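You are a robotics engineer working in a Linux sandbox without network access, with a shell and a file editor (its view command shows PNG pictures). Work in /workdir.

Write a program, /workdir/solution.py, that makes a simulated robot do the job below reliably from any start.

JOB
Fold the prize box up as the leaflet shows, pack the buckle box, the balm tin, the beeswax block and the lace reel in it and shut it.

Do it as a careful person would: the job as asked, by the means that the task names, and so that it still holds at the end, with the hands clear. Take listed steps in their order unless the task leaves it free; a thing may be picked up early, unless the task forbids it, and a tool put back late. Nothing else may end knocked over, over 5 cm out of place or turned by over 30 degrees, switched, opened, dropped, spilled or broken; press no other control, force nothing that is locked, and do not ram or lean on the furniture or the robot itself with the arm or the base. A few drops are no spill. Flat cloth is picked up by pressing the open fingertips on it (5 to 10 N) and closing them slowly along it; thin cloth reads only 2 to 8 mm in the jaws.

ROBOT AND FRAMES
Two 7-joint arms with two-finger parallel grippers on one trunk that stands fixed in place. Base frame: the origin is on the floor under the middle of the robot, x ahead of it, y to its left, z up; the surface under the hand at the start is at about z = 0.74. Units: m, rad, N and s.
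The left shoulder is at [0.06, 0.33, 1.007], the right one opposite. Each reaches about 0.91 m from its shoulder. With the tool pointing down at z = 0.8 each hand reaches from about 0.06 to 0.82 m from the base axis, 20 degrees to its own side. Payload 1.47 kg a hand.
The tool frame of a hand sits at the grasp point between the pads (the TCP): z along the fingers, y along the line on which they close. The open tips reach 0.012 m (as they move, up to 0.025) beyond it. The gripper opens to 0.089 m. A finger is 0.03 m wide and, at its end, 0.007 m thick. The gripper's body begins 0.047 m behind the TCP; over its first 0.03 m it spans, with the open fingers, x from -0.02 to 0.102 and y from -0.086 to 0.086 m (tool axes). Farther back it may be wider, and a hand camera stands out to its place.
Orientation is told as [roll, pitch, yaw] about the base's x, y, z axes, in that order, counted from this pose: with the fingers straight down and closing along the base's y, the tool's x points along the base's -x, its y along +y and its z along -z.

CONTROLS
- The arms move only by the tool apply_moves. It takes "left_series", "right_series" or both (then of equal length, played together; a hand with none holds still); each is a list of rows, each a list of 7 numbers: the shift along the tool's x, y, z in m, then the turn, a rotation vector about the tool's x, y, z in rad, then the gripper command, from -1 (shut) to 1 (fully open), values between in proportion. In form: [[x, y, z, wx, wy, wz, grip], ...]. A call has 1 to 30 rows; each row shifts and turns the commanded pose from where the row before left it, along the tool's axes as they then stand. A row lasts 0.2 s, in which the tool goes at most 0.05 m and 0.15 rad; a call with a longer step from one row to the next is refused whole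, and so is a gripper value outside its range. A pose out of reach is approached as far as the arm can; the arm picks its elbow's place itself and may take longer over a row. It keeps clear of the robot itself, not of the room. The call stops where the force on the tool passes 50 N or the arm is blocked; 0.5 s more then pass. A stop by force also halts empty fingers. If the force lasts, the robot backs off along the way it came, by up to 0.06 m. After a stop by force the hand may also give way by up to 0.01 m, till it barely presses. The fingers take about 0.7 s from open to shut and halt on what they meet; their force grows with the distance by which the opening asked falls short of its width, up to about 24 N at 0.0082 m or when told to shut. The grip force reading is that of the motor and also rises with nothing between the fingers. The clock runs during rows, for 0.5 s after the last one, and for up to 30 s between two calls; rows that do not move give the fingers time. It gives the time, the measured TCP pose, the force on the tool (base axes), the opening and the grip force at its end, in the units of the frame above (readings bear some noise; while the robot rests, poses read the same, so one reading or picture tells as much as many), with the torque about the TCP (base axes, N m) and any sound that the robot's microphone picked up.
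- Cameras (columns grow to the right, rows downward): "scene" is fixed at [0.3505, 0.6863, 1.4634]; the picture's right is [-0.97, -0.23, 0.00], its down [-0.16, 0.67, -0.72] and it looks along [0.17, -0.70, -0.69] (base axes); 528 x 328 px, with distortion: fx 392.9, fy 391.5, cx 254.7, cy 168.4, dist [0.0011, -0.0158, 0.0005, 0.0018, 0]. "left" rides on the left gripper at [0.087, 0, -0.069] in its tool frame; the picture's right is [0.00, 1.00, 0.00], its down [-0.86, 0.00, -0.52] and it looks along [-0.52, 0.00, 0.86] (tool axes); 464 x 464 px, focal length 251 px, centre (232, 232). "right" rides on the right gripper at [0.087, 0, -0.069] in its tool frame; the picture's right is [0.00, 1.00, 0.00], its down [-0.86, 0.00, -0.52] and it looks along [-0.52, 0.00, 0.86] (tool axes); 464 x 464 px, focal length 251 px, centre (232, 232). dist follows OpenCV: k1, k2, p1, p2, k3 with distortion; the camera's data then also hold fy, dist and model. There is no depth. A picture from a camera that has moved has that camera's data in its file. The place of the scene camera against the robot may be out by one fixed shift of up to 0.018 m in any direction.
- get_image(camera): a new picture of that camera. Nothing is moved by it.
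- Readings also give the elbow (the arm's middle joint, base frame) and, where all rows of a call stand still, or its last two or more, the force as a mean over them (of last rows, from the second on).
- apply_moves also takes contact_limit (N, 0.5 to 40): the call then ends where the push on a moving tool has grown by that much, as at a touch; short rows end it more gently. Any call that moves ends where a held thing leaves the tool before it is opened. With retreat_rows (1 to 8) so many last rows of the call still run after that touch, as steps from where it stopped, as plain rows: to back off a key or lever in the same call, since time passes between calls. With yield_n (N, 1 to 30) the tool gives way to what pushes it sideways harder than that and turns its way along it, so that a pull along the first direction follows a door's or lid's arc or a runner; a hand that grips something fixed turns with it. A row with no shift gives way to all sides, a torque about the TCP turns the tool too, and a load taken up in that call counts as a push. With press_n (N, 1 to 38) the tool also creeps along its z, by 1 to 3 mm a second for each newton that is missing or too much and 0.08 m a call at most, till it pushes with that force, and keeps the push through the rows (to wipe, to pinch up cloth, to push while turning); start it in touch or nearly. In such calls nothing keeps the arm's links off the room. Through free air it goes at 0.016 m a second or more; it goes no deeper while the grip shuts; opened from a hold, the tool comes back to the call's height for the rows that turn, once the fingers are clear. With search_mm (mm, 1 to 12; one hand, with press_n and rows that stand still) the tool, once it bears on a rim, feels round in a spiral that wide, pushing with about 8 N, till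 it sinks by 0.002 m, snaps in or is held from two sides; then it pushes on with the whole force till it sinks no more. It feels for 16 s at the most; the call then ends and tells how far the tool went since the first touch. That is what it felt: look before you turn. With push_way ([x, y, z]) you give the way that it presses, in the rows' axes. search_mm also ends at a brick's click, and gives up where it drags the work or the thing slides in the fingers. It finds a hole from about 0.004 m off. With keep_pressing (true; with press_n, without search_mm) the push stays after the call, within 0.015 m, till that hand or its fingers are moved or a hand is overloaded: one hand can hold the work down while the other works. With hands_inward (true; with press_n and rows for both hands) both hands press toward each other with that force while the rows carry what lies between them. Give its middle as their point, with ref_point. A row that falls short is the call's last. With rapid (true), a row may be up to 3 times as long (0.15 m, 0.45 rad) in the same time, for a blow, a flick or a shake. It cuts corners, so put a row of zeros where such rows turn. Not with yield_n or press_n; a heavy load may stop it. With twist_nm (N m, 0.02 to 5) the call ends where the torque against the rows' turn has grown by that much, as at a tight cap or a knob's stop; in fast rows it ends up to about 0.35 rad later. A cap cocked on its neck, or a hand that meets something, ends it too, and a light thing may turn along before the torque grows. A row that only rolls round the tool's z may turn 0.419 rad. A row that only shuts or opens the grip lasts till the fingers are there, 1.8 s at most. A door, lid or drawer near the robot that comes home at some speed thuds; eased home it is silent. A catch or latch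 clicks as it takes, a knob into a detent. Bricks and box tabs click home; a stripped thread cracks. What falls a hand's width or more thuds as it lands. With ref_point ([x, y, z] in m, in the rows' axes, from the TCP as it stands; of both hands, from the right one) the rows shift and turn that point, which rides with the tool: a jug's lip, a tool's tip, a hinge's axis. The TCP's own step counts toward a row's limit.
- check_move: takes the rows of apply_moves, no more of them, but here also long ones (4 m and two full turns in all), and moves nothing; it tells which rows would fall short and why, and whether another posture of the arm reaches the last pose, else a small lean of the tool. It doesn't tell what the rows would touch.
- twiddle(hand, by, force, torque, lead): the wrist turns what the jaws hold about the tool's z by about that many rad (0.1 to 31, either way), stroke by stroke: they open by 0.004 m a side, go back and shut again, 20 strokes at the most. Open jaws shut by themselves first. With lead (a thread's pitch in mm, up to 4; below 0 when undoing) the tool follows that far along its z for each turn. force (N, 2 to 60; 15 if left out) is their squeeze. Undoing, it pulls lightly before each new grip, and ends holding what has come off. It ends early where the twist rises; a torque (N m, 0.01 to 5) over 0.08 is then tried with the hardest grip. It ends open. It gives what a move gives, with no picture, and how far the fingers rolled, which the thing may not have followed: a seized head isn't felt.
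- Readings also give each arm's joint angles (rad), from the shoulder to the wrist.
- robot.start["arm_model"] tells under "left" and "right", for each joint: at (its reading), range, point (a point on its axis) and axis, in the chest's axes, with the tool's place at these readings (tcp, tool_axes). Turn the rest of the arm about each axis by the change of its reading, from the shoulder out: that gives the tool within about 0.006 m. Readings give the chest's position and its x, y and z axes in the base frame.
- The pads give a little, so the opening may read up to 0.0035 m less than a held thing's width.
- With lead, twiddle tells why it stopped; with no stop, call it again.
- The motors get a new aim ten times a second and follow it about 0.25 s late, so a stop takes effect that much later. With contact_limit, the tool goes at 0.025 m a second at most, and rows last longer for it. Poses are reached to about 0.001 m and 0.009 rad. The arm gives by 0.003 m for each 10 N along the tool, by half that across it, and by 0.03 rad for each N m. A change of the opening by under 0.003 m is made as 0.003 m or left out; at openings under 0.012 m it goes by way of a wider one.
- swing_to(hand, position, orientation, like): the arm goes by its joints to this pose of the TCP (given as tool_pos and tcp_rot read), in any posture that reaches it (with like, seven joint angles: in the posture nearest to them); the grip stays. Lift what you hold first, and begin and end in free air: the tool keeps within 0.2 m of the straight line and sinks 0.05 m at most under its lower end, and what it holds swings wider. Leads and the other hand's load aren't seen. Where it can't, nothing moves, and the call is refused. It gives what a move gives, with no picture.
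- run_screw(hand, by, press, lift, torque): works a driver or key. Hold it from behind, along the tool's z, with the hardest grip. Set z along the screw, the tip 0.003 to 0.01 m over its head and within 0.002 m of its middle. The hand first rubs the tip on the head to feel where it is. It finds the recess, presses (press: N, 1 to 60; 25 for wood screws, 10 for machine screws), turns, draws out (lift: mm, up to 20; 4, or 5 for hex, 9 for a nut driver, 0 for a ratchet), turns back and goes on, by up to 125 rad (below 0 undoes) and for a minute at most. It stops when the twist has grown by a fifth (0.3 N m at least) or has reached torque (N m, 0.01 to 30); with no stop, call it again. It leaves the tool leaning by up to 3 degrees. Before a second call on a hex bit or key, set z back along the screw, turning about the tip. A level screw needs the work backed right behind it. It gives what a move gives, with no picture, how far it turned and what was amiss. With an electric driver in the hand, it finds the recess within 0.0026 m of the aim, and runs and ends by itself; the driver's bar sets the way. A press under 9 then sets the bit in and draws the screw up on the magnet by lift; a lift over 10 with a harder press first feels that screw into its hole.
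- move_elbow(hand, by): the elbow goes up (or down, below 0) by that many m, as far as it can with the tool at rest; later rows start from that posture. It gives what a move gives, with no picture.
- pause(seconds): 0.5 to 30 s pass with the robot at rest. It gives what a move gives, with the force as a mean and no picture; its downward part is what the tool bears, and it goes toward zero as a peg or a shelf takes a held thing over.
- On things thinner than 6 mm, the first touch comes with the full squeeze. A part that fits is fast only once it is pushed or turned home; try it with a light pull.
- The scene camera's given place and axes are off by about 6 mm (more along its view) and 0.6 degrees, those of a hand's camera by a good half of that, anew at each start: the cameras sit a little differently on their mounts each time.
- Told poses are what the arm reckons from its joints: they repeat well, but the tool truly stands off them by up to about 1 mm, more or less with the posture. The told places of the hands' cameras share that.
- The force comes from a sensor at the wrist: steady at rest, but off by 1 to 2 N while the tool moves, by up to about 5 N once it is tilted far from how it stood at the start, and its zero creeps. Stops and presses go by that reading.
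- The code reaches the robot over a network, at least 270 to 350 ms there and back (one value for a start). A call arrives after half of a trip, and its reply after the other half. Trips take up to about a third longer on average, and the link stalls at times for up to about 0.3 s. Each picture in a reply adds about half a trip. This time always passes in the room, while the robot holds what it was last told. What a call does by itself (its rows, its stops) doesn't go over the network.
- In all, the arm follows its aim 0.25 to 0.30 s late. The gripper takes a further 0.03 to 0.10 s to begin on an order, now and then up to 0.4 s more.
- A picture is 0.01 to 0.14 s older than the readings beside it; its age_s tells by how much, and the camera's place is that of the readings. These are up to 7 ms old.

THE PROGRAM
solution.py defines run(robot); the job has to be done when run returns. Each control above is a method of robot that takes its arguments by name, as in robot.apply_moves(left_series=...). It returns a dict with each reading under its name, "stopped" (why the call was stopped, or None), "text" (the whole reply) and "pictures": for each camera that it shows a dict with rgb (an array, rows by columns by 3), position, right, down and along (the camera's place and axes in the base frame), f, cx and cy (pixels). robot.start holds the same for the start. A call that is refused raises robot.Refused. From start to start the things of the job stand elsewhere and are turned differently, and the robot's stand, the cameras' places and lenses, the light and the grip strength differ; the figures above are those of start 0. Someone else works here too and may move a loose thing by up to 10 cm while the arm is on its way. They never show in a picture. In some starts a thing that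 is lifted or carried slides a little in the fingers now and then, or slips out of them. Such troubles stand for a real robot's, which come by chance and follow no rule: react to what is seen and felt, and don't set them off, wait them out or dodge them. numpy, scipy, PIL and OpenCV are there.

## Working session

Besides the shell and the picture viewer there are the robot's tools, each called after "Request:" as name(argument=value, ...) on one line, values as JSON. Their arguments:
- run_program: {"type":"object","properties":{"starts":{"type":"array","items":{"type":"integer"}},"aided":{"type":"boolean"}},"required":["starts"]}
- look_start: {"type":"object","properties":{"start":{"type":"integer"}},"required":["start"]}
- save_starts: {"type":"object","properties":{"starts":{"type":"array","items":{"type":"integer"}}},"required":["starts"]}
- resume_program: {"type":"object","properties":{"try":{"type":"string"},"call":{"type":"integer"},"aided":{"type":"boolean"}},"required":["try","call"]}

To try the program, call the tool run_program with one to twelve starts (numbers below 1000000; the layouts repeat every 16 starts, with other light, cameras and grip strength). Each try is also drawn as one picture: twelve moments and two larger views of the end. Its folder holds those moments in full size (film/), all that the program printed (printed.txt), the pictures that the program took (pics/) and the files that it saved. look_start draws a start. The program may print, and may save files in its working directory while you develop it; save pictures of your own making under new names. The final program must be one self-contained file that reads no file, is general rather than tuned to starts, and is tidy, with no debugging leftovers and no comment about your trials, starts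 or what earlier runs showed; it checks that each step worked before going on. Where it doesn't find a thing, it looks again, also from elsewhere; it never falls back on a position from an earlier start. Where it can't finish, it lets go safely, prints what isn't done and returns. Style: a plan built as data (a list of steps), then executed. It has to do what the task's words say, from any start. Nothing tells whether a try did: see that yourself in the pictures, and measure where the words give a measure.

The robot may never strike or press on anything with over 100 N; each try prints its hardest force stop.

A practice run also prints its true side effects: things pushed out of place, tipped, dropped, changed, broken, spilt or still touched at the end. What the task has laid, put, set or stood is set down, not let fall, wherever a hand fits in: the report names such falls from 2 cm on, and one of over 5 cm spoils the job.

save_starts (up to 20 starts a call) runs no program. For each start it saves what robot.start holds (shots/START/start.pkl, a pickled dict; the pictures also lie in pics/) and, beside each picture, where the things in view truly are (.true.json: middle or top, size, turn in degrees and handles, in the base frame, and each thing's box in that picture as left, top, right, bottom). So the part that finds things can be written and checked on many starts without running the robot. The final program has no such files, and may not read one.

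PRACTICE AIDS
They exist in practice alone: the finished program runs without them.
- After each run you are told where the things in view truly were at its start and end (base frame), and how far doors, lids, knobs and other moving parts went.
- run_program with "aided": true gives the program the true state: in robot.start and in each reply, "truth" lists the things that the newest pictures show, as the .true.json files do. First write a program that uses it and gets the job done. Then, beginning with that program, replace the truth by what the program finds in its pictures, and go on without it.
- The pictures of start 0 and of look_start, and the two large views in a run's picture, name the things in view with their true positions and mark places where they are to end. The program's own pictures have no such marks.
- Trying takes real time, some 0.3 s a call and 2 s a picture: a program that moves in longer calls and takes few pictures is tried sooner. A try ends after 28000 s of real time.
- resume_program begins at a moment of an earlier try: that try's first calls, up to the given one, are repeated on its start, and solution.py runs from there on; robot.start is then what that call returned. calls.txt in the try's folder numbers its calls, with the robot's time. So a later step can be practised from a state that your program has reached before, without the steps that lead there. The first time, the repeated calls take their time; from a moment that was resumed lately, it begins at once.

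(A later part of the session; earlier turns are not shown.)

```bash
cd /workdir && cat src/skills.py
```

```text
ACROSS = {"left": 450, "right": 90}     # headings at which the jaws close along the box's x
ALONG = {"left": 540, "right": 0}       # and along its y, with the camera away from the other hand
FRONT, BACK = (0, -76.5), (0, 76.5)     # hinges of the base
GRIP = (0, -73.2)                       # middle of the rolled front


def skin(hinge, out, *panels, off=0.0):
    """Follows (length, fold) pairs from a hinge on the table; gives the point on the outer face and its normal."""
    point, angle = vec(*hinge[:2], 1.5), 0.0
    for length, fold in panels:
        angle += fold
        point = point + length * (cos(angle) * way(out) + sin(angle) * UP)
    normal = sin(angle) * way(out) - cos(angle) * UP
    return point + (1.5 + off) * normal, normal


def around(place, heading, lean, width, opening):
    """Fingers that far open round a thing of that width which lies at the place."""
    return Frame(*place[:2], 0).pose(UP * (place[2] - TABLE + 4 + SIDE * sin(lean)), heading, -lean * way(heading),
                                     grip_for(opening), by=(0, 0, tips_beyond(width)))


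class Hands:
    """What the hands can do to the box and the things, wherever the eyes last saw them."""

    def __init__(self, arms, eyes):
        self.arms, self.eyes, self.move = arms, eyes, arms.move
        self.bent, self.curled = {}, False

    @property
    def frame(self):
        return self.eyes.box.frame

    def angle(self, panel):
        return self.eyes.box.angles[panel]

    def expect(self, angles):
        """Tells the eyes how these panels should now stand, and that they may spring."""
        self.eyes.box = self.eyes.box.folded(angles)
        self.eyes.loose = list(dict.fromkeys(self.eyes.loose + list(angles)))

    def travel(self, hand, goal, z=None):
        return self.arms.travel(hand, goal, z or max(self.eyes.box.top + 25, 130))

    def press(self, poses, forces, **meanwhile):
        """Sets shut fingers down on the card and has them push with these forces."""
        arms = self.arms
        self.move({**meanwhile, **{hand: self.travel(hand, pose) + at(30, pose.moved(25 * UP)) + at(8, pose.moved(5 * UP))
                                   for hand, pose in poses.items()}})
        wanted = {hand: arms.force(hand)[2] + forces[hand] for hand in poses}
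        deeper = {hand: 5 + forces[hand] / 5 for hand in poses}
        for _ in range(6):
            self.move({hand: at(4, arms.pose[hand].moved(-mm * UP)) for hand, mm in deeper.items()})
            lack = {hand: wanted[hand] - arms.force(hand)[2] for hand in poses}
            if all(lack[hand] < 0.15 * forces[hand] for hand in poses):
                break
            deeper = {hand: np.clip(lack[hand] / (2.5 if lack[hand] > 0 else 7), -3, 6) for hand in poses}

    def hold(self, hand, spot, lean, heading, force, **meanwhile):
        self.press({hand: self.frame.touch((*spot, 3), UP, heading, lean)}, {hand: force}, **meanwhile)

    def drag(self, places):
        """Slides the open blank along under a finger tip of each hand, as far apart as they can reach."""
        places = places[abs(places[:, 2] - places[0, 2]) < 72]
        middle, stands = Frame(*places[len(places) // 2]), {}
        spots = {"left": [(-80, -66), (-30, -20), (-30, 30)], "right": [(76, 258), (60, 210), (50, 160)]}
        for hand in HANDS:
            for spot, lean in product(spots[hand], range(8, 26, 2)):
                heading = outward(hand, middle.point((*spot, 0))) - middle.yaw
                stands[hand] = (*spot, 3), UP, heading, -lean * way(heading)
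                if stretch(hand, placed(places, [spot - WRIST * sin(lean) * way(heading)[:2]])).max() < 0:
                    break
        self.press({hand: self.frame.touch(*stand) for hand, stand in stands.items()}, {"left": 6, "right": 16})
        sunk = {hand: self.arms.pose[hand].tip - self.frame.touch(*stand).tip for hand, stand in stands.items()}
        self.move({hand: at(1e3, *[Frame(*place).touch(*stand).moved(sunk[hand]) for place in paced(places)])
                   for hand, stand in stands.items()})
        self.eyes.box = Box(Frame(*places[-1]), self.eyes.box.angles)
        self.move({hand: at(4, self.arms.pose[hand].at_height(12)) for hand in HANDS})

    def pinch(self, hand, spot, heading, **meanwhile):
        """Takes the box by the standing wall at that spot."""
        pose = self.frame.pose((*spot, 18), heading, grip=grip_for(36))
        self.move({hand: self.travel(hand, pose) + at(20, pose), **meanwhile})
        self.move({hand: at(5, pose.but(grip=grip_for(18)), *[pose.but(grip=-1)] * 3)})
        if not 0.5 < self.arms.width(hand) < 14:
            raise Trouble("the wall is not between the fingers")

    def unpinch(self, hand):
        pose = self.arms.pose[hand].but(grip=grip_for(36))
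        self.move({hand: at(5, pose, pose, pose) + at(25, pose.at_height(75))})

    def slide(self, places):
        """Slides the box along by its front wall or its left side, or drags it while neither of them stands."""
        if self.angle("inner wall") == 90:
            spot, heading = GRIP, ALONG["left"]
        elif self.angle("left side") > 70:
            spot, heading = (-91.5, 0), ACROSS["left"]
        else:
            return self.drag(places)
        self.pinch("left", spot, heading, right=self.travel("right", Pose((330, -480, TABLE + 200), 45)))
        self.move({"left": at(1e3, *[Frame(*place).pose((*spot, 18.5), heading) for place in paced(places)])}, laden=True)
        self.eyes.box = Box(Frame(*places[-1]), self.eyes.box.angles)
        self.unpinch("left")

    def catch(self, hand, pad, edge, out, push, holder, lying):
        """Feels with the outer pad for the edge of a panel while the other hand holds the box.

        Gives how far out of its place the edge was felt, and how far beyond it the pad is now aimed."""
        arms, u, other = self.arms, way(out), OTHER[hand]
        start = pad(edge + 8 * u)
        self.hold(other, *holder, **{hand: self.travel(hand, start) + at(30, start.moved(25 * UP))})
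        arms.tare(hand)
        width = (start.grip + 1) * 44.35
        held, outwards = arms.pose[other].moved(arms.force(other) * (1, 1, 0) / 2.6), self.frame.axes @ u
        self.move({hand: at(8, start.moved(7 * UP)) + at(3, start), other: at(2, held)})
        edge, aim, felt = edge + UP * max(0, arms.force(hand)[2] - 4) / 3.3, -2.0, 0.0
        for tries in range(6 if lying else 2):
            self.move({hand: at(3, *[pad(edge + 8 * u)] * (tries == 0), pad(edge + aim * u)),
                       other: at(2, held.moved(0.25 * max(felt, 0) * outwards))})
            felt = arms.force(hand) @ outwards
            if felt > push * (0.9 - 0.05 * tries):
                bite = (arms.measured(hand).tip - arms.pose[hand].tip) @ outwards + (arms.width(hand) - width) / 2
                self.felt(aim + bite, bite)
                return aim + bite, bite
            aim -= np.clip(0.6 * (push - felt), 1, 5)
        if lying:
            raise Trouble("no edge was felt")
        return 0.0, 5.0

    def felt(self, *a):
        pass

    def fold(self, panel, hand, heading, hinge, length, push, holder, top, seconds):
        """Turns a lying panel up with the open fingers, then bends it over to `top` so that it stays standing."""
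        frame, out, hinge = self.frame, PANELS[panel][2], vec(*hinge, 0)

        def pad(p, width=50, lean=4.5):
            return frame.pad(p, heading, out, width, lean)

        def under(angle, r, width=50):
            return pad(skin(hinge, out, (r, angle))[0], width, np.interp(angle, [30, 72, 110], [4.5, 18, 24]))

        def arc(end):
            return at(5, *[under(a, length - np.interp(a, [50, 72], [bite, 4])) for a in np.linspace(5, end, 9)])

        if self.angle(panel) < 58:
            edge = hinge + length * way(out) - UP
            shift, bite = self.catch(hand, pad, edge, out, push, holder, self.angle(panel) < 10)
            hinge, edge, r = hinge + shift * way(out), edge + shift * way(out), length - 12
            for _ in range(3):      # a first lift by friction leaves the edge high enough to get under it
                self.move({hand: arc(50) + at(8, under(36, length + 5), pad(edge + 6 * way(out) + 6 * UP))
                           + at(3, pad(edge + 3 * way(out)), pad(edge - bite * way(out)))})
                self.move({hand: arc(72)})
                if np.linalg.norm(self.arms.force(hand)) > 1.6:
                    break
                bite += 1.5
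            else:
                raise Trouble("the " + panel + " slips off the finger")
            self.move({hand: at(5, under(78, r))})
            self.move({hand: at(8, *[under(a, r, np.interp(a, [80, 120], [50, 26])) for a in (85, 95, 105, 115)])
                       + at(10, under(100, r + 6, 26), under(85, length + 3, 26), under(80, length + 15, 26))})
            self.move({hand: at(10, self.arms.pose[hand].but(grip=-1))})
        else:
            beside = pad(hinge + (length + 8) * way(out)).but(grip=-1)
            self.hold(OTHER[hand], *holder, **{hand: self.travel(hand, beside)})
        self.crease(hand, heading, hinge, out, length - 10, top, seconds)

    def crease(self, hand, heading, hinge, out, r, top, seconds):
        """Bends a panel over with the shut fingers till their reading shows that it is at `top`, and keeps it there."""
        frame, angles = self.frame, np.arange(60, 180, 0.25)

        def behind(angle, off=0):
            return frame.touch(*skin(hinge, out, (r, angle), off=off), heading,
                               way(out) * np.interp(angle, [90, 160], [22, 8]))

        def reached():
            pose = self.arms.measured(hand)
            nose = frame.local(pose.tip + NOSE @ pose.axes.T) - hinge - 1.5 * UP
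            return np.interp(-1.2, [min(nose @ (sin(a) * way(out) - cos(a) * UP)) for a in angles], angles)

        aim = top + 4
        self.move({hand: self.travel(hand, behind(38, 6), 62) + at(20, behind(38, 6))})
        self.move({hand: at(10, *map(behind, np.linspace(50, top - 12, 8))) + at(3, behind(aim))})
        for _ in range(5):
            self.arms.pause(2)
            short = top - reached()
            self.felt(aim, top - short)
            if short < 1.5:
                break
            aim += min(4, 0.7 * short)
            self.move({hand: at(2, behind(aim))})
        self.arms.pause(seconds)
        self.move({hand: at(12, *map(behind, np.linspace(top, 64, 8)[1:])) + at(20, behind(55, 6), behind(55, 6).at_height(75))})

    def further(self, panel, goal, first):
        """How far to bend a panel for it to rest at the goal: `first` at first, then more by what is lacking."""
        before = self.bent.get(panel)
        top = before + 1.2 * (goal - self.angle(panel)) if before and self.angle(panel) > 55 else before or first
        self.bent[panel] = min(top, 172)
        return self.bent[panel]

    def raise_side(self, hand):
        s, panel = SIGN[hand], hand + " side"
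        self.fold(panel, hand, ACROSS[hand], (91.5 * s, 0), 49, 17, ((-20 * s, 0), (-22 * s, 0, 0), ALONG[OTHER[hand]], 34),
                  self.further(panel, 91, 152), 6)
        self.expect({panel: 91, hand + " front ear": -20, hand + " back ear": -20})

    def turn_ears(self, hand):
        """Sweeps both ears of a side round, from outside, with the shut fingers upright."""
        s, frame = SIGN[hand], self.frame

        def behind(end, angle, off=0):
            along, normal = vec(-s * sin(angle), end * cos(angle), 0), vec(s * cos(angle), end * sin(angle), 0)
            p = 36 * along + np.clip(3 * normal, -1, 1) * (SIDE, 13, 0)
            p += normal * (abs(normal) @ (SIDE, 13, 0) + 1.5 + off - p @ normal)
            return frame.pose(p + (92 * s, 73.2 * end, 14), ALONG[hand])

        ears = {end: hand + name for end, name in ((1, " back ear"), (-1, " front ear")) if self.angle(hand + name) < EARS}
        self.hold(OTHER[hand], (-30 * s, 0), (-18 * s, 0, 0), ALONG[OTHER[hand]], 12,
                  **{hand: self.travel(hand, behind(max(ears), -35, 14))})
        for end, ear in ears.items():
            self.move({hand: self.travel(hand, behind(end, -35, 14)) + at(25, behind(end, -35, 14))})
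            self.move({hand: at(12, *[behind(end, a) for a in np.linspace(-35, 152, 14)])})
            self.arms.pause(3)
            self.move({hand: at(20, *[behind(end, a) for a in (130, 110, 90, 70, 60)]) + at(30, behind(end, 60).at_height(75))})
            self.eyes.box = self.eyes.box.folded({ear: 83})

    def square(self):
        """Nudges both sides upright, since their ears drag on the card."""
        def beside(hand, angle, off=0):
            return self.frame.touch(*skin((91.5 * SIGN[hand], 0), OUT[hand], (40, angle), off=off), ALONG[hand],
                                    14 * way(OUT[hand]))

        self.move({h: self.travel(h, beside(h, 60, 8)) + at(25, beside(h, 60, 8)) for h in HANDS})
        self.move({h: at(6, beside(h, 75), *[beside(h, 90)] * 3) for h in HANDS})
        self.move({h: at(10, beside(h, 70, 4)) + at(25, beside(h, 70, 4).at_height(80)) for h in HANDS})

    def lift_front(self, holder):
        """Takes the front by its edge, which overhangs the table, stands it up and starts the fold at its top."""
        frame = self.frame

        def pad(p, width=56):
            return frame.pad(p, 180, 270, width, 13)

        shift, _ = self.catch("right", pad, vec(0, -178, -3), 270, 9, holder, self.angle("front wall") < 6)
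        hinge = (0, -76 - shift)

        def outer(wall, top, inner, r):
            return skin(hinge, 270, (49, wall), (6.7, top), (r, inner))[0]

        self.move({"right": at(6, *[pad(outer(wall, bend, bend, 46) - 3 * vec(0, -cos(wall), 1 + sin(wall)))
                                    for wall, bend in ((3, 3), (8, 7), (14, 10), (25, 11), (40, 11), (55, 11))])})
        self.move({"right": at(8, pad(outer(68, 6, 5, 36)), pad(outer(82, 6, 5, 36), 50))})
        self.move({"right": at(6, *[pad(outer(*k, 36), 40) for k in ((90, 8, 7), (92, 20, 10), (92, 35, 9), (92, 50, 8))])})
        self.arms.pause(1)
        if np.linalg.norm(self.arms.force("right")) < 2:
            raise Trouble("the front slips off the finger")
        self.move({"right": at(12, *[pad(outer(*k), 40) for k in ((80, 35, 3, 38), (60, 25, 2, 42), (52, 22, 2, 60))])})
        self.move({"right": at(10, self.arms.pose["right"].but(grip=-1))})
        self.expect({"front wall": 52, "wall top": 25})
        return hinge

    def lock_front(self):
        """Rolls the front over the ears and down inside, and pushes it home till its tabs click into the base."""
        arms, frame, back = self.arms, self.frame, self.frame.axes[:, 1]
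        holder, hinge, pushes = ((22, 48), 27 * way(135), 495, 34), FRONT, [0]
        roll = [(46, 15, 0, 35, 6), (65, 28, 3), (85, 36, 6), (90, 50, 8), (90, 80, 10), (90, 90, 35)]
        curled = self.curled or self.angle("wall top") > 45
        if curled:                      # the finger has to stay near the top till the ears hold the curl
            roll = [(20, 60, 35, 15, 6), (50, 60, 35, 15), (90, 80, 10, 5, 2), (90, 90, 20, 10), (90, 90, 35, 22), (90, 90, 45)]
        self.square()
        if self.angle("front wall") < 30 and not curled:
            hinge = self.lift_front(holder)
        else:
            self.hold("left", *holder)

        def on(wall, top, inner, r=35, off=0):
            lean = np.interp(wall + top + inner, [100, 180, 220], [16, 4, -2])
            return frame.touch(*skin((33, hinge[1]), 270, (49, wall), (6.7, top), (r, inner), off=off), 270, lean * way(270))

        def gap():
            return frame.local(arms.measured("right").tip)[1] - hinge[1]

        held = arms.pose["left"]
        self.move({"right": self.travel("right", on(*roll[0]), 125) + at(20, on(*roll[0]))})
        self.move({"right": at(5, *[on(*k) for k in roll[1:] + [(90, 90, 55, 42), (90, 90, 66, 44)]])})
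        with suppress(Trouble):         # the jolt with which the wall snaps through may end a call
            for i in range(16):
                pushes.append(arms.force("right") @ back)
                if pushes[-1] > 36 or gap() < 23 or "click" in arms.reply["text"]:
                    break
                rise = 0.7 * np.clip(TABLE + 5 + 0.45 * i - arms.measured("right").tip[2], -3, 3) - 0.3
                share = min(pushes[-1] / 2 + 1, 13) + arms.force("left") @ back         # the table bears the rest
                self.move({"right": at(3, arms.pose["right"].moved(-3 * back + rise * UP)),
                           "left": at(3, arms.pose["left"].moved(np.clip(share / 2, -3, 3) * back))})
        self.curled |= max(pushes) > 5
        if not arms.clicks and (gap() > 31 or max(pushes) < 5):
            raise Trouble("the inner wall does not go home")
        self.move({"right": at(2, arms.pose["right"].at_height(-3)), "left": at(1, arms.pose["left"])})
        self.move({"right": at(3, arms.measured("right").at_height(-1).moved(-4 * back)), "left": at(1, held)})
        seat = frame.touch((-68, frame.local(arms.measured("right").tip)[1] - 19.5, 53), UP, ALONG["left"], (-28, 0, 0))
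        self.move({"left": self.travel("left", seat.moved(100 * back), 85) + at(30, seat.at_height(85), seat.moved(14 * UP))
                   + at(4, seat.moved(-3 * UP))})
        for _ in range(6):
            if arms.force("left")[2] < 28:
                self.move({"left": at(3, arms.pose["left"].moved(-3 * UP))})
        self.move({"left": at(8, seat.at_height(85)), "right": at(2, arms.measured("right").moved(8 * back + 3 * UP))})
        self.eyes.box, self.eyes.loose = self.eyes.box.folded(LOCKED), []

    def behind_lid(self, wall, lid, off=0, r=120):
        """Shut fingers against the outside of the lid: a wedge under its end while it is low, else on its face."""
        lean = (0, np.interp(wall + lid, [50, 100, 170], [38, 25, 12]), 0)
        if wall + lid < 52:
            return self.frame.pose(skin(BACK, 90, (49.5, wall), (144.5, lid))[0] + (0, off, 0), 180, lean,
                                   by=(0, -13, -23))
        return self.frame.touch(*skin(BACK, 90, (49.5, wall), (r, lid), off=off), 180, lean)

    def raise_back(self):
        """Stands the tray on its back wall, which bends that upright, and sets it down again."""
        def tipped(angle):
            point, _ = skin(BACK, 270, (149.7, angle), off=-18.5)
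            return self.frame.pose(point - min(2, angle / 5) * UP, 180, (0, angle, 0))

        self.pinch("right", GRIP, 180, left=self.travel("left", self.eyes.aside("left")))
        self.move({"right": at(15, *map(tipped, (5, 10, 20, 30, 45, 60, 75, 90)))}, laden=True)
        self.arms.pause(2)
        self.move({"right": at(25, *map(tipped, (75, 60, 45, 30, 20, 10))) + at(8, tipped(4), tipped(0))}, laden=True)
        self.expect({"back wall": 34})
        self.unpinch("right")

    def lay_back(self):
        """Presses the lid down again, so that its wings and flap can be folded on the table."""
        def inside(wall, off=0):
            point, normal = skin(BACK, 90, (159.5, wall), off=-3 - off)
            return self.frame.touch(point, -normal, 180, (0, -10, 0))

        self.pinch("left", GRIP, ALONG["left"], right=self.travel("right", inside(60, 5), 235))
        self.move({"right": at(25, inside(60, 5)) + at(15, *map(inside, (50, 40, 30, 20, 10, 4))) + at(3, inside(0, -1))})
        self.arms.pause(8)
        self.move({"right": at(20, inside(0, 140))})
        self.expect({"back wall": 6})
        self.unpinch("left")

    def raise_wing(self, hand):
        s, panel = SIGN[hand], hand + " wing"
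        self.fold(panel, hand, ACROSS[hand], (87 * s, 212), 39, 17, ((-20 * s, 205), (-22 * s, 0, 0), ALONG[OTHER[hand]], 34),
                  self.further(panel, 94, 155), 6)
        self.expect({panel: 93})

    def raise_flap(self):
        self.fold("flap", "right", 180, (0, 269), 40, 17, ((0, 190), (0, -24, 0), ALONG["left"], 34),
                  self.further("flap", 70, 125), 2)
        self.expect({"flap": 70})

    def finger_room(self, thing, places, heading, opening):
        """The room that is left round the fingers when they stand that far open at these places."""
        fingers = places[..., None, :] + [side * (opening / 2 + 5) * way(heading + 90) + along * way(heading)
                                          for side in (-1, 1) for along in (-10, 0, 10)]
        return np.minimum(self.eyes.from_walls(fingers), self.eyes.from_others(fingers, thing)).min(-1) - 6

    def grasp(self, thing, seen):
        """The best way to take the thing: the hand's heading and lean, the width that it grips and its opening."""
        out, ways = outward("left", seen.place), []
        for angle, lean, spare in product(range(0, 360, 15 if thing.round else 90), range(0, 28, 2), (24, 16, 8)):
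            heading, across = wrap(seen.yaw + 90 + angle, out), not thing.round and angle % 180 > 0
            width, wrist = thing.size[int(across)], seen.place - WRIST * sin(lean) * way(heading)
            opening = min(88, width + spare)
            if abs(heading - 360) < 115 and abs(heading - out) < 150 and stretch("left", wrist[None, :2]) < 0:
                cramped = max(0, 3 - self.finger_room(thing, seen.place, heading, opening))
                ways.append((lean + 12 * across + 5 * cramped - 0.5 * spare + 0.02 * abs(heading - 400),
                             heading, lean, width, opening))
        if not ways:
            raise Trouble("the " + thing.name + " is out of reach")
        return min(ways)[1:]

    def pick(self, thing):
        """Takes the thing between the left fingers; gives their lean and its width."""
        arms, eyes = self.arms, self.eyes
        for height in (80, 150, 150):
            above = eyes.seek(thing)
            heading, lean, width, _ = self.grasp(thing, eyes.things[thing])
            self.move({"left": self.travel("left", around(eyes.things[thing].place, heading, lean, width, 88), height)})
            seen = eyes.pinpoint(thing, (above, eyes.view("left")))
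            self.felt(*(seen.miss, seen.place[2] - TABLE, *self.grasp(thing, seen)) if seen else (99,))
            if seen:
                break
        else:
            raise Trouble("the " + thing.name + " is not where it was seen")
        heading, lean, width, opening = self.grasp(thing, seen)
        pose = around(seen.place, heading, lean, width, opening)
        self.move({"left": self.travel("left", pose, 80) + at(15, pose.moved(30 * UP))})
        if not self.move({"left": at(5, pose)}, contact_limit=6) and arms.pose["left"].tip[2] > pose.tip[2] + 6:
            raise Trouble("the fingers met something on their way down")
        now = thing.find(eyes.view("left"), lambda place: seen.place[2] - TABLE)
        self.felt(*(now.miss, *(now.place - seen.place) @ pose.axes) if now else (99,))
        if now and np.linalg.norm(now.place - seen.place) > 12:
            raise Trouble("the " + thing.name + " has been moved")
        pose = arms.pose["left"].but(grip=grip_for(width - 10))
        self.move({"left": at(5, pose.but(grip=grip_for(width + 5)), pose, pose, pose)})
        if eyes.in_tray(seen.place):
            eyes.things[thing] = None
        if abs(arms.width("left") - width) > 5:
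            raise Trouble("the " + thing.name + " is not between the fingers")
        return lean, width

    def free_spot(self, thing, heading, opening):
        """The thing's spot in the tray, shifted a little if it or the fingers lack room there."""
        shifts = np.array(list(product(range(-8, 9), range(-8, 9), [0])))
        spots = self.frame.point(shifts + (*thing.spot, 3))
        body = spots[:, None] + thing.body(self.frame.yaw)
        room = np.min([self.eyes.from_walls(body).min(1) - 7, self.eyes.from_others(body, thing).min(1),
                       self.finger_room(thing, spots, heading, opening)], 0)
        return spots[(np.minimum(room, 4) - 0.1 * np.linalg.norm(shifts, axis=1)).argmax()]

    def pack(self, thing):
        """Carries the thing to its spot, lowers it till it bears and lets it go."""
        lean, width = self.pick(thing)
        heading = self.frame.yaw + (540 if width < thing.size[0] else 450 if lean else 630)
        pose = around(self.free_spot(thing, heading, width + 7), heading, lean, width, width - 10)
        self.move({"left": self.travel("left", pose, 80) + at(15, pose.moved(30 * UP))}, laden=True)
        for _ in range(2):
            if self.arms.measured("left").tip[2] > pose.tip[2] + 5:
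                self.move({"left": at(4, pose.moved(-8 * UP))}, laden=True, contact_limit=3)
        pose = self.arms.pose["left"].but(grip=grip_for(width + 7))
        self.move({"left": at(3, pose, pose, pose) + at(20, pose.at_height(90))})

    def shut(self):
        """The right hand brings the lid over; the left steadies the box and tucks the flap in behind the front wall."""
        arms, frame = self.arms, self.frame

        def front(z, off=0, y=-78):
            return frame.touch((0, y - off, z), vec(0, -1, 0), 630, (0, -25, 0))

        def flap(lid, fold, r=31, off=0):
            return frame.touch(*skin(BACK, 90, (49.5, 90), (143, lid), (r, fold), off=off), 630, (0, -25, 0))

        def lid(wall, fold):
            return self.behind_lid(wall, fold, r=np.interp(fold, [10, 50], [120, 75]))

        first = self.behind_lid(min(30, self.angle("back wall") - 3), 2, 20)
        self.move({"right": self.travel("right", first, 215) + at(25, first),
                   "left": self.travel("left", front(40, 8), 90) + at(25, front(40, 8)) + at(4, front(40, 0.5))})
        self.move({"right": at(12, *[lid(*k) for k in ((32, 2), (45, 4), (60, 6), (75, 8), (88, 8), (91, 15), (92, 22),
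                                                       (92, 30), (92, 38), (92, 46), (91, 54), (90, 62))])})
        ready = flap(62, 55, 31, 6)
        self.move({"left": at(12, front(40, 32), front(40, 32).at_height(ready.tip[2] - TABLE + 3), ready)})
        for tucks in (((62, 65), (62, 78)), ((62, 90), (63, 100)), ((66, 104, 29), (70, 104, 25))):
            self.move({"left": at(4, *[flap(*k) for k in tucks]), "right": at(3, lid(90, tucks[-1][0]))})
        self.move({"right": at(2, lid(90, 78)), "left": at(3, front(67, 0, -64))})
        self.move({"left": at(6, front(67, 14), front(46, 14), front(46, 0.5))})
        self.move({"right": at(2, lid(90, 84), lid(90, 88), lid(90, 91.5))})
        arms.pause(6)
        self.move({"right": at(4, arms.pose["right"].moved(20 * UP)), "left": at(6, front(46, 15))})
        self.eyes.box = self.eyes.box.folded({"front wall": 90, "wall top": 90})
        self.expect({"back wall": 88, "lid": 91})

    def let_go(self):
        """Opens the fingers a little where they hold something, and draws both hands back along their tools."""
        arms = self.arms
        if arms.width("left") > 25 and arms.pose["left"].grip < grip_for(arms.width("left") - 4):
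            self.move({"left": at(5, arms.pose["left"].at_height(0))}, laden=True, contact_limit=3)
        poses = {hand: arms.measured(hand) for hand in HANDS}
        for hand, pose in poses.items():
            if pose.grip < grip_for(arms.width(hand) - 1):
                poses[hand] = pose.but(grip=min(1.0, grip_for(arms.width(hand) + 16)))
        self.move({hand: at(3, pose, pose, pose) + at(10, pose.moved(-pose.axes[:, 2] * max(0, TABLE + 90 - pose.tip[2])))
                   for hand, pose in poses.items()})

    def withdraw(self):
        """Lets go and takes the hands to their own sides, one at a time, as far as each can."""
        with suppress(Trouble, self.arms.robot.Refused):
            self.let_go()
        for hand in ("left", "right", "left"):
            goal = self.eyes.aside(hand).but(grip=self.arms.pose[hand].grip)
            with suppress(Trouble, self.arms.robot.Refused):
                self.move({hand: self.travel(hand, goal)}, contact_limit=15)
            with suppress(self.arms.robot.Refused):
                self.arms.unwind(hand, goal)
```

```bash
cd /workdir && cat src/motion.py src/route.py src/job.py src/dev.py
```

```text
import re
from collections import namedtuple
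from contextlib import suppress
from functools import partial
from itertools import cycle, product

import cv2
import numpy as np
from scipy.ndimage import binary_fill_holes, distance_transform_edt
from scipy.spatial.transform import Rotation

# Lengths are in mm and angles in degrees, except where the robot is spoken to.
HANDS = ("left", "right")
SIGN = {"left": -1, "right": 1}
OTHER = {"left": "right", "right": "left"}
OUT = {"left": 180, "right": 0}
TABLE = 740.0
TIP = 24.5                      # shut finger tips beyond the TCP
SIDE = 15.0                     # half the width of a finger
NOSE = np.array([(x, y, z) for x in (-SIDE, SIDE) for y, z in ((6.5, 0), (-6.5, 0), (13, -7), (-13, -7))])
SHOULDER = {"left": np.array([60.0, 330.0]), "right": np.array([60.0, -330.0])}
WRIST = 250.0                   # up the tool from the tips
NEAREST, REACH = 218.0, 695.0   # of the wrist from the shoulder, on the level
DOWN = np.diag([-1.0, 1.0, -1.0])
UP = np.array([0.0, 0.0, 1.0])


def vec(*a):
    return np.array(a, float)


def sin(a):
    return np.sin(np.radians(a))


def cos(a):
    return np.cos(np.radians(a))


def way(heading):
    return vec(cos(heading), sin(heading), 0)


def turn(rotvec):
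    return Rotation.from_rotvec(np.radians(rotvec)).as_matrix()


def grip_for(width):
    return width / 44.35 - 1


def tips_beyond(width):
    """How far open finger tips reach beyond shut ones."""
    return np.interp(grip_for(width), [-1, -0.5, 0, 0.5, 1], [24.5, 25, 23.3, 19.3, 12.1]) - TIP


def wrap(a, middle=0.0):
    return (a - middle + 180.0) % 360.0 - 180.0 + middle


def outward(hand, place):
    """The heading from the hand's shoulder to the place, within the range of its wrist."""
    x, y = place[:2] - SHOULDER[hand]
    return np.degrees(np.arctan2(y, x)) + (360 if hand == "left" else 0)


class Pose:
    """A hand: where its shut tips are, the heading of its camera side, its lean and its grip."""

    def __init__(self, tip, heading, lean=(0, 0, 0), grip=-1.0):
        self.tip, self.heading, self.lean, self.grip = vec(*tip), heading, vec(*lean), grip

    @property
    def axes(self):
        return turn(np.cross(UP, self.lean)) @ turn(UP * (self.heading - 180)) @ DOWN

    @property
    def tcp(self):
        return self.tip - TIP * self.axes[:, 2]

    def turned(self, axes):
        """This pose with these tool axes; its heading stays within half a turn."""
        back = -axes[:, 2]
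        lean = vec(back[0], back[1], 0) * np.degrees(np.arccos(min(back[2], 1))) / max(np.hypot(*back[:2]), 1e-9)
        side = turn(-np.cross(UP, lean)) @ axes[:, 0]
        return self.but(heading=wrap(np.degrees(np.arctan2(side[1], side[0])), self.heading), lean=lean)

    def but(self, **changes):
        return Pose(**{**vars(self), **changes})

    def moved(self, by):
        return self.but(tip=self.tip + by)

    def at_height(self, z):
        return self.but(tip=vec(self.tip[0], self.tip[1], TABLE + z))

    def toward(self, other, s):
        return Pose(self.tip + s * (other.tip - self.tip), self.heading + s * (other.heading - self.heading),
                    self.lean + s * (other.lean - self.lean), other.grip)


class Frame:
    """The box's own frame: x to its right side, y to its lid, z up from the table."""

    def __init__(self, x, y, yaw):
        self.place, self.origin, self.yaw, self.axes = vec(x, y, yaw), vec(x, y, TABLE), yaw, turn(UP * yaw)

    def point(self, p):
        return self.origin + np.asarray(p, float) @ self.axes.T

    def local(self, p):
        return (np.asarray(p, float) - self.origin) @ self.axes

    def pose(self, p, heading, lean=(0, 0, 0), grip=-1.0, by=(0, 0, 0)):
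        """The pose that puts the hand's point `by` (tool axes, from the tips) at p."""
        pose = Pose(self.point(p), heading + self.yaw, self.axes @ vec(*lean), grip)
        return pose.moved(-pose.axes @ vec(*by))

    def touch(self, p, normal, heading, lean=(0, 0, 0)):
        """Shut fingers that touch, at p, a face with this outward normal."""
        depth = -NOSE @ self.pose(p, heading, lean).axes.T @ (self.axes @ normal)
        share = np.exp((depth - depth.max()) / 0.7)
        return self.pose(p, heading, lean, by=share @ NOSE / share.sum())

    def pad(self, p, heading, out, width, lean):
        """Open fingers that lean toward `out`, with the tip of the pad on that side at p."""
        side = np.sign(way(heading - 90) @ way(out))
        return self.pose(p, heading, way(out) * lean, grip_for(width), by=(0, side * width / 2, tips_beyond(width)))


class Trouble(Exception):
    pass


class Arms:
    """Plays waypoints as rows and keeps track of the commanded poses, which the robot does not tell."""

    READING = np.diag([0.6, 0.6, 0.6, 0.3, 0.3, 0.3]) ** 2

    def __init__(self, robot):
        self.robot, self.reply, self.pose, self.doubt = robot, robot.start, {}, {}
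        self.zero, self.clicks = dict.fromkeys(HANDS, 0.0), 0
        for hand in HANDS:
            roll = np.degrees(self.reply[hand + "_joint angles"][6])
            grip = -1.0 if self.width(hand) < 4 else min(1.0, grip_for(self.width(hand)))
            self.pose[hand] = Pose((0, 0, 0), 330 + roll if hand == "left" else 40 - roll, grip=grip)
            self.restart(hand)

    def ask(self, control, **arguments):
        self.reply = getattr(self.robot, control)(**arguments)
        self.clicks += self.reply["text"].count("click")

    def measured(self, hand):
        axes = Rotation.from_euler("xyz", self.reply[hand + "_tcp_rot"]).as_matrix() @ DOWN
        return self.pose[hand].turned(axes).but(tip=1000 * vec(*self.reply[hand + "_tool_pos"]) + TIP * axes[:, 2])

    def restart(self, hand):
        self.pose[hand], self.doubt[hand] = self.measured(hand), self.READING.copy()

    def track(self, hand, went):
        """Kalman step: in free air the reading shows where the commanded pose lies."""
        carry = np.eye(6)
        carry[:3, 3:] = np.radians(np.cross(went, np.eye(3)))
        self.doubt[hand] = doubt = carry @ self.doubt[hand] @ carry.T + 0.01 * self.READING
        pose, seen = self.pose[hand], self.measured(hand)
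        miss = vec(*seen.tip - pose.tip, *Rotation.from_matrix(seen.axes @ pose.axes.T).as_rotvec(degrees=True))
        if np.linalg.norm(self.force(hand)) < 1.2:
            gain = doubt @ np.linalg.inv(doubt + self.READING)
            fix = gain @ miss
            self.pose[hand] = pose.moved(fix[:3]).turned(turn(fix[3:]) @ pose.axes)
            self.doubt[hand] = doubt - gain @ doubt

    def force(self, hand):
        return vec(*self.reply[hand + "_ft_force"]) - self.zero[hand]

    def tare(self, hand):
        self.zero[hand] = self.zero[hand] + self.force(hand)

    def width(self, hand):
        return 1000 * self.reply[hand + "_width"]

    def sample(self, paths):
        """Poses row by row for {hand: [(pose, mm per row), ...]}; a hand that is done waits."""
        series = {}
        for hand, path in paths.items():
            now, poses = self.pose[hand], []
            for goal, step in path:
                swing = abs(goal.heading - now.heading) + np.linalg.norm(goal.lean - now.lean)
                shift = max(np.linalg.norm(goal.tcp - now.tcp), np.linalg.norm(goal.tip - now.tip))
                n = max(1, int(np.ceil(max(shift / step, swing / 8.4) - 1e-6)))
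                poses += [now.toward(goal, (i + 1) / n) for i in range(n)]
                now = goal
            series[hand] = poses
        n = max(map(len, series.values()))
        return {hand: poses + poses[-1:] * (n - len(poses)) for hand, poses in series.items()}

    def rows(self, hand, poses):
        rows = []
        for a, b in zip([self.pose[hand]] + poses, poses):
            shift = a.axes.T @ (b.tcp - a.tcp) / 1000
            rows.append([float(v) for v in (*shift, *Rotation.from_matrix(a.axes.T @ b.axes).as_rotvec(), b.grip)])
        return rows

    def move(self, paths, laden=False, **options):
        """Plays the paths; gives False where a contact_limit ended them."""
        series = self.sample(paths)
        while any(series.values()):
            part, before = {hand: poses[:30] for hand, poses in series.items()}, dict(self.pose)
            self.ask("apply_moves", **{h + "_series": self.rows(h, p) for h, p in part.items()}, **options)
            self.pose.update({hand: poses[-1] for hand, poses in part.items()})
            self.note(part)
            stopped = self.reply["stopped"]
            short = [hand for hand in part if hand + " hand out of reach" in self.reply["text"]]
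            for hand in HANDS if stopped or short else ():
                self.restart(hand)
            if stopped and "left the tool" in stopped and not laden:
                row = int(re.search(r"row (\d+)", stopped)[1])      # open fingers only grazed the card: go on
                series = self.sample({h: at(12, *series[h][row:] or series[h][-1:]) if h in series else at(5, before[h])
                                      for h in HANDS})
            elif stopped and "as much as was asked" in stopped:
                return False
            elif stopped or short:
                raise Trouble(stopped or "the " + short[0] + " hand did not reach its place")
            else:
                for hand in part:
                    self.track(hand, self.pose[hand].tip - before[hand].tip)
                series = {hand: poses[30:] for hand, poses in series.items()}
        return True

    def pause(self, seconds):
        self.ask("pause", seconds=seconds)

    def unwind(self, hand, pose):
        """Swings to the pose with the elbow over the arm, if that has wandered to the side."""
        if abs(self.reply[hand + "_joint angles"][2]) > 0.6:
            out = outward(hand, pose.tip)
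            like = np.radians([SIGN[hand] * wrap(out), 0, 0, 120, 0, 50, SIGN[hand] * (out - pose.heading)])
            self.ask("swing_to", hand=hand, position=(pose.tcp / 1000).tolist(), like=like.tolist(),
                     orientation=Rotation.from_matrix(pose.axes @ DOWN).as_euler("xyz").tolist())
            self.pose[hand] = pose.but(grip=self.pose[hand].grip)
            self.restart(hand)
            self.note({hand: 0})

    def travel(self, hand, goal, z):
        """The path to above the goal that keeps at least z over the table."""
        return at(48, *[pose.at_height(max(z, pose.tip[2] - TABLE)) for pose in (self.pose[hand], goal)])

    def note(self, part):
        pass


def at(step, *poses):
    return [(pose, step) for pose in poses]



def placed(places, points):
    """Where points of the box's frame lie on the table, for many places (x, y, yaw) of the box at once."""
    (x, y), c, s = np.transpose(points), cos(places[..., 2:]), sin(places[..., 2:])
    return np.stack([places[..., :1] + c * x - s * y, places[..., 1:2] + s * x + c * y], -1)


def stretch(hand, wrists):
    return np.linalg.norm(wrists - SHOULDER[hand], axis=-1).max(-1) - REACH


class Station:
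    """How the box has to stand for some steps: its yaw, the room around it and where the wrists must get."""

    def __init__(self, yaws, area, wrists, overhang=None, then=None):
        self.yaws, self.wrists, self.overhang, self.then = yaws, wrists, overhang, then
        rim = np.vstack([np.linspace(a, b, 10, endpoint=False) for a, b in zip(area, area[1:] + area[:1])])
        self.area = np.vstack([rim, 0.5 * rim[::5]])

    def wants(self, ground, places):
        """By how many mm each need is missed at these places."""
        low, _, high = self.yaws
        wants = [-ground.room(placed(places, self.area)).min(-1),
                 ground.edge + 20 - placed(places, PANELS["base"][3])[..., 0].min(-1),
                 4 * np.maximum(low - places[..., 2], places[..., 2] - high)]
        for hand, points in self.wrists.items():
            wrists = placed(places, points)
            wants += [stretch(hand, wrists), NEAREST - np.linalg.norm(wrists - SHOULDER[hand], axis=-1).min(-1),
                      135 - wrists[..., 0].min(-1)]
        if self.overhang:
            wants.append(placed(places, [self.overhang])[..., 0, 0] - ground.edge)
        return np.array(wants)

    def cost(self, ground, places):
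        """Low where all needs are met with some to spare, and if possible those of the next station too."""
        cost = (np.maximum(self.wants(ground, places) + 20, 0) ** 2).sum(0) / 20 + 0.4 * abs(places[:, 2] - self.yaws[1])
        return cost + (0.1 * self.then.cost(ground, places) if self.then else 0)

    def goal(self, ground, frame):
        """The best place for the box, or None if it stands well enough."""
        low, _, high = self.yaws
        places = np.stack(np.meshgrid(np.arange(280, 600, 6.0), np.arange(-400, 120, 8.0), range(low, high, 4)), -1)
        places = places.reshape(-1, 3)
        best = places[(self.cost(ground, places) + 0.05 * np.linalg.norm(places[:, :2] - frame.origin[:2], axis=1)).argmin()]
        return None if self.wants(ground, frame.place).max() < max(0, self.wants(ground, best).max() + 8) else best


def route(ground, box, goal):
    """Places on the way to the goal, bowed so that the box keeps clear of things and stays on the table."""
    start, outline = box.frame.place, box.frame.local(box.marks())[::4, :2]
    s = np.linspace(0, 1, 25)[:, None]
    bows = np.array([(x, y, share * (goal - start)[2]) for x in range(-60, 61, 20) for y in range(-160, 41, 20)
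                     for share in (-0.25, 0, 0.25)])
    ways = start + s * (goal - start) + 4 * s * (1 - s) * bows[:, None]
    wants = [20 - ground.room(placed(ways, outline)).min(-1), ground.edge + 90 - ways[..., 0],
             stretch("left", placed(ways, [(0, -73)]))]
    return ways[((np.maximum(wants, 0) ** 2).sum(0).mean(1) + 0.2 * np.linalg.norm(bows, axis=1)).argmin()]


def paced(places):
    """The same way in even steps, one for each row."""
    steps = abs(np.diff(places, axis=0))
    gone = np.hstack([0, np.cumsum(np.hypot(*steps[:, :2].T) + 3.3 * steps[:, 2] + 1e-6)])
    marks = np.linspace(0, gone[-1], int(gone[-1] / 15) + 2)[1:]
    return np.transpose([np.interp(marks, gone, column) for column in places.T])


AT_EDGE = Station((-126, -90, -70), [(-100, -190), (100, -190), (155, 0), (135, 260), (80, 315), (-80, 315), (-135, 260), (-155, 0)],
                  {"left": [(-165, 0), (-60, 128), (-75, 30)], "right": [(165, 0), (0, -213), (34, -205)]}, overhang=(0, -158))
FRONT_NEAR = Station((-126, -90, -70), [(-165, -140), (0, -190), (165, -140), (165, 140), (135, 260), (80, 315), (-80, 315),
                                        (-135, 260), (-165, 140)],
                     {"left": [(-58, 55), (-60, -105), (-60, 110), (-125, 112)],
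                      "right": [(141, -81), (125, -112), (95, -125), (60, -105), (125, 112)]}, then=AT_EDGE)
LID_FAR = Station((-118, -90, -70), [(-110, -100), (110, -100), (180, 190), (140, 320), (-140, 320), (-180, 190)],
                  {"left": [(-114, 205), (-150, 212), (0, -73)], "right": [(114, 205), (150, 212)]})
LID_RIGHT = Station((-200, -180, -156), [(-110, -125), (110, -125), (140, 250), (40, 370), (-40, 370), (-140, 250)],
                    {"left": [(0, -190), (-45, 35), (76, 90)], "right": [(0, 470), (0, -73), (120, 60), (-110, 300)]})


EARS = 55       # an ear turned this far is pushed the rest of the way by its wall
Step = namedtuple("Step", "name station act done states")


def fold_step(name, station, act, wanted, tried=range(0, 126, 5)):
    """A step that is done when the panels rest within the wanted angles."""
    return Step(name, station, act, lambda eyes: all(low <= eyes.box.angles[panel] <= high
                                                     for panel, (low, high) in wanted.items()),
                [[{panel: angle} for angle in tried] for panel in wanted])


def pack_step(thing):
    return Step("pack the " + thing.name, LID_RIGHT, lambda hands: hands.pack(thing), lambda eyes: eyes.packed(thing), [])


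PLAN = [
    *[fold_step(f"fold up the {h} side", FRONT_NEAR, lambda hands, h=h: hands.raise_side(h), {h + " side": (84, 110)})
      for h in HANDS],
    *[fold_step(f"turn in the {h} ears", FRONT_NEAR, lambda hands, h=h: hands.turn_ears(h),
                {h + " front ear": (EARS, 110), h + " back ear": (EARS, 110)}, range(-30, 91, 6)) for h in HANDS],
    Step("roll the front over and lock its tabs", AT_EDGE, Hands.lock_front,
         lambda eyes: eyes.box.angles["inner wall"] == 90 and eyes.arms.clicks > 0,
         [[LOCKED] + [{"front wall": wall, "wall top": top, "inner wall": inner, "left front ear": 86, "right front ear": 86}
                      for wall in range(0, 73, 8) for top, inner in ((0, 0), (25, 0), (57, 35))]]),
    fold_step("raise the back wall", LID_RIGHT, Hands.raise_back, {"back wall": (18, 90)}, range(0, 70, 3)),
    fold_step("lay the lid back", LID_RIGHT, Hands.lay_back, {"back wall": (-5, 13)}, range(0, 50, 3)),
    *[fold_step(f"fold up the {h} wing", LID_FAR, lambda hands, h=h: hands.raise_wing(h), {h + " wing": (88, 115)})
      for h in ("right", "left")],
    fold_step("fold up the flap", LID_RIGHT, Hands.raise_flap, {"flap": (58, 100)}),
    fold_step("raise the lid", LID_RIGHT, Hands.raise_back, {"back wall": (18, 90)}, range(0, 70, 3)),
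    *map(pack_step, THINGS),
    Step("shut the lid", LID_RIGHT, Hands.shut,
         lambda eyes: eyes.box.covered and eyes.lid_angle() > 173,
         [[{"back wall": wall, "lid": lid} for wall in range(0, 91, 10) for lid in range(0, 91, 10)]]),
]


class Job:
    def __init__(self, robot):
        self.arms = Arms(robot)
        self.eyes = Eyes(self.arms)
        self.hands = Hands(self.arms, self.eyes)
        self.calibrated = False

    def bring(self, station):
        """Slides the box to where the step can be done."""
        eyes = self.eyes
        for _ in range(8):
            goal = station.goal(eyes.ground, eyes.box.frame)
            if goal is None:
                return
            self.hands.slide(route(eyes.ground, eyes.box, goal))
            eyes.look()
        raise Trouble("the box does not come to its place")

    def do(self, step):
        """Tries the step till the pictures show it done."""
        eyes, begun, troubled = self.eyes, False, False
        for _ in range(6):
            try:
                if not self.calibrated:
                    eyes.survey()
                elif troubled:
                    eyes.look(step.states if begun else ())
                    if begun and step.done(eyes):
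                        return True
                self.bring(step.station)
                if not self.calibrated:
                    eyes.calibrate()
                    self.calibrated = True
                begun, troubled = True, False
                step.act(self.hands)
                eyes.look(step.states)
                if step.done(eyes):
                    return True
                print(step.name + ": not done yet")
            except (Trouble, self.arms.robot.Refused) as trouble:
                print(f"{step.name}: {trouble}")
                self.hands.withdraw()
                troubled = True
        return False


def run(robot):
    job = Job(robot)
    for i, step in enumerate(PLAN):
        if not job.do(step):
            print("Not done:", "; ".join(left.name for left in PLAN[i:]))
            return


import pickle, zlib, base64, inspect, time
np.set_printoptions(suppress=True,linewidth=200,precision=1)
SH={'right side':'RS','left side':'LS','right front ear':'RFE','left front ear':'LFE','right back ear':'RBE','left back ear':'LBE','front wall':'FW','wall top':'WT','inner wall':'IW','back wall':'BW','lid':'LID','flap':'FL','right wing':'RW','left wing':'LW'}
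TN={k:'prize box '+{'flap':'lid flap','right wing':'right lid wing','left wing':'left lid wing'}.get(k,k) for k in SH}
DBG={'job':None,'T':{},'ang':{},'looks':[],'step':'','pics':[],'n':0,'log':open('moves.txt','w')}
KEEP=True; JOINTS=False; GUIDE=False; RESUME=None; UNTIL=99
def _truth(reply):
    for t in reply.get('truth') or []: DBG['T'][t['name']]=t
def _true_box():
    T=DBG['T']
    if 'prize box' not in T: return None
    t=T['prize box']; return Box(Frame(1000*t['centre'][0],1000*t['centre'][1],wrap(t['yaw'],-130)),{k:T[v]['now'] for k,v in TN.items() if v in T})
def _state():
    b=_true_box(); o=''
    if b is None: return o
    F=DBG['job'].eyes.box.frame; c=F.local(b.frame.origin); o+=f" box({c[0]:.0f},{c[1]:.0f}) {wrap(b.frame.yaw-F.yaw):.0f}/{DBG['T']['prize box'].get('tilt')}"
    for k,v in SH.items():
        if abs(b.angles[k]-DBG['ang'].get(k,0))>=1.5: o+=f" {v}={b.angles[k]:.0f}"; DBG['ang'][k]=b.angles[k]
    return o
def _log(o): DBG['log'].write(o+'\n'); DBG['log'].flush()
def _note(self,part):
    DBG.setdefault('poses',[]).extend((DBG['step'],h,DBG['job'].eyes.box.frame.place,p.tip,p.axes,p.heading) for h in part if part[h] for p in part[h])
    _truth(self.reply); F=DBG['job'].eyes.box.frame
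    fr=[f for f in inspect.stack(0)[1:6] if f.function not in('move','_pause')][0]
    o=f"{DBG['n']} {fr.function} t={self.reply['clock']}"
    for h in HANDS:
        f=self.force(h)@F.axes; m=self.measured(h); c=self.pose[h]
        if h in part:
            t=F.local(m.tip); o+=f" {h[0].upper()}({t[0]:.0f},{t[1]:.0f},{t[2]:.0f}) e{np.linalg.norm(m.tip-c.tip):.0f}"
            if JOINTS or abs(self.reply[h+'_joint angles'][0])>2.2: o+=' q'+','.join(f'{v:.0f}' for v in np.degrees(self.reply[h+'_joint angles']))
            if c.grip>-1 or self.width(h)>1: o+=f" w{self.width(h):.0f}"
        if np.linalg.norm(f)>1.4: o+=f" {h[0]}F({f[0]:.0f},{f[1]:.0f},{f[2]:.0f})"
    notes=' | '.join(l for l in self.reply['text'].split('\n') if not l.startswith(('left_','right_','clock','chest','left joints','right joints','stops so far','force stops so far')))
    notes=notes.replace("the force on the tool changed by as much as was asked; the commanded pose now lies on the row's line, as far along as the tool got",'touch')
    _log(o+_state()+' '+notes[:260])
    if notes and not notes.endswith('touch') and 'click' not in notes: print('   !',fr.function,self.reply['clock'],notes[:200])
Arms.note=_note
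_p0=Arms.pause
def _pause(self,seconds): _p0(self,seconds); self.note({})
Arms.pause=_pause
Hands.felt=lambda self,*a:_log('    felt '+' '.join(f'{v:.1f}' if v is not None else 'None' for v in a))
class _Robot:
    def __init__(self,r): self.r=r; self.start=r.start; self.Refused=r.Refused
    def __getattr__(self,k):
        def call(**a):
            out=getattr(self.r,k)(**a); DBG['n']+=1; _truth(out)
            if k=='get_image':
                p=dict(out['pictures'][a['camera']]); p['rgb']=cv2.imencode('.png',p['rgb'])[1]
                e=DBG['job'].eyes
                DBG['pics'].append(dict(hand=a['camera'],picture=p,mount=e.mounts.get(a['camera']),step=DBG['step'],n=DBG['n'],T=dict(DBG['T']),place=e.box.frame.place,angles=dict(e.box.angles),loose=list(e.loose),by=[f.function for f in inspect.stack(0)[1:6]]))
            return out
        return call
def _looked(self,box,views):
    t=_true_box(); s=box.support(views,2); o=f"  look {DBG['n']} t={self.arms.reply['clock']:.0f} {box.frame.place.round()} s={s[0]/max(s[1],1):.2f}/{s[1]:.0f}"
    locked=t is not None and t.angles['inner wall']>80 and box.angles['inner wall']==90
    keys=[k for k in SH if not(locked and k in LOCKED)]
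    if t is not None:
        c=t.frame.local(box.frame.origin); o+=f" err({c[0]:.1f},{c[1]:.1f},{box.frame.yaw-t.frame.yaw:.1f})"
    for k in keys:
        if (t is not None and abs(t.angles[k]-box.angles[k])>6) or abs(box.angles[k]-DBG.setdefault('shown',{}).get(k,0))>3:
            o+=f" {SH[k]}={box.angles[k]:.0f}"+(f"/{t.angles[k]:.0f}" if t is not None else ''); DBG['shown'][k]=box.angles[k]
    bad=t is not None and (np.hypot(*c[:2])>6 or abs(box.frame.yaw-t.frame.yaw)>2 or any(abs(t.angles[k]-box.angles[k])>(10 if k in self.loose and 'ear' not in k and k!='flap' else 40) for k in keys))
    if GUIDE and bad:
        box.__init__(t.frame,{**t.angles,**(LOCKED if locked else {})}); o+=' GUIDED'
    if bad and views: print(o)
    _log(o)
Eyes.looked=_looked
def _save(job,i):
    e=job.eyes
    S=dict(i=i,pose={h:(p.tip,p.heading,p.lean,p.grip) for h,p in job.arms.pose.items()},zero=job.arms.zero,mounts=e.mounts,place=e.box.frame.place,angles=e.box.angles,loose=e.loose,bent=dict(job.hands.bent),curled=job.hands.curled,clicks=job.arms.clicks,cal=job.calibrated,n=DBG['n'],
           things={t.name:tuple(s) if s else None for t,s in e.things.items()},ground=e.ground and (e.ground.edge,e.ground.map.clip(-120,120).astype(np.int8)))
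    open('states.txt','a').write(f"{i} {DBG['n']} "+base64.b64encode(zlib.compress(pickle.dumps(S))).decode()+'\n')
def _load(job):
    S=pickle.loads(zlib.decompress(base64.b64decode(RESUME))); e=job.eyes
    job.arms.pose={h:Pose(*p) for h,p in S['pose'].items()} if KEEP else job.arms.pose; job.arms.zero=S['zero']; e.mounts=S['mounts']; e.box=Box(Frame(*S["place"]),{**S["angles"],**(LOCKED if S["angles"]["inner wall"]==90 else {})}); e.loose=S['loose']; job.hands.bent=S["bent"]; job.hands.curled=S.get("curled",False); job.arms.clicks=S.get('clicks',0); job.calibrated=S['cal']; DBG['n']=S['n']
    e.things={t:S['things'][t.name] and Sighting(*S['things'][t.name]) for t in THINGS}
    e.ground=Ground.__new__(Ground); e.ground.edge,e.ground.map=S['ground'][0],S['ground'][1].astype(float)
    return S['i']
_i0=Job.__init__; _do0=Job.do; _run0=run
def _init(self,robot):
    _i0(self,robot); DBG['job']=self; DBG['first']=_load(self) if RESUME else 0
def _do(self,step):
    i=[s is step for s in PLAN].index(True)
    if i<DBG['first']: return True
    _save(self,i)
    if i>UNTIL: raise StopIteration
    DBG['step']=step.name; o=f"[{i}] {step.name} (call {DBG['n']})"; _log(o+''.join(' q'+','.join(f'{v:.0f}' for v in np.degrees(self.arms.reply[h+'_joint angles'])) for h in HANDS))
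    return _do0(self,step)
Job.__init__=_init; Job.do=_do
def run(robot):
    _truth(robot.start)
    try: _run0(_Robot(robot))
    except StopIteration: pass
    finally: pickle.dump(DBG['pics'],open('pics.pkl','wb')); pickle.dump(DBG.get('poses'),open('poses.pkl','wb'))
```

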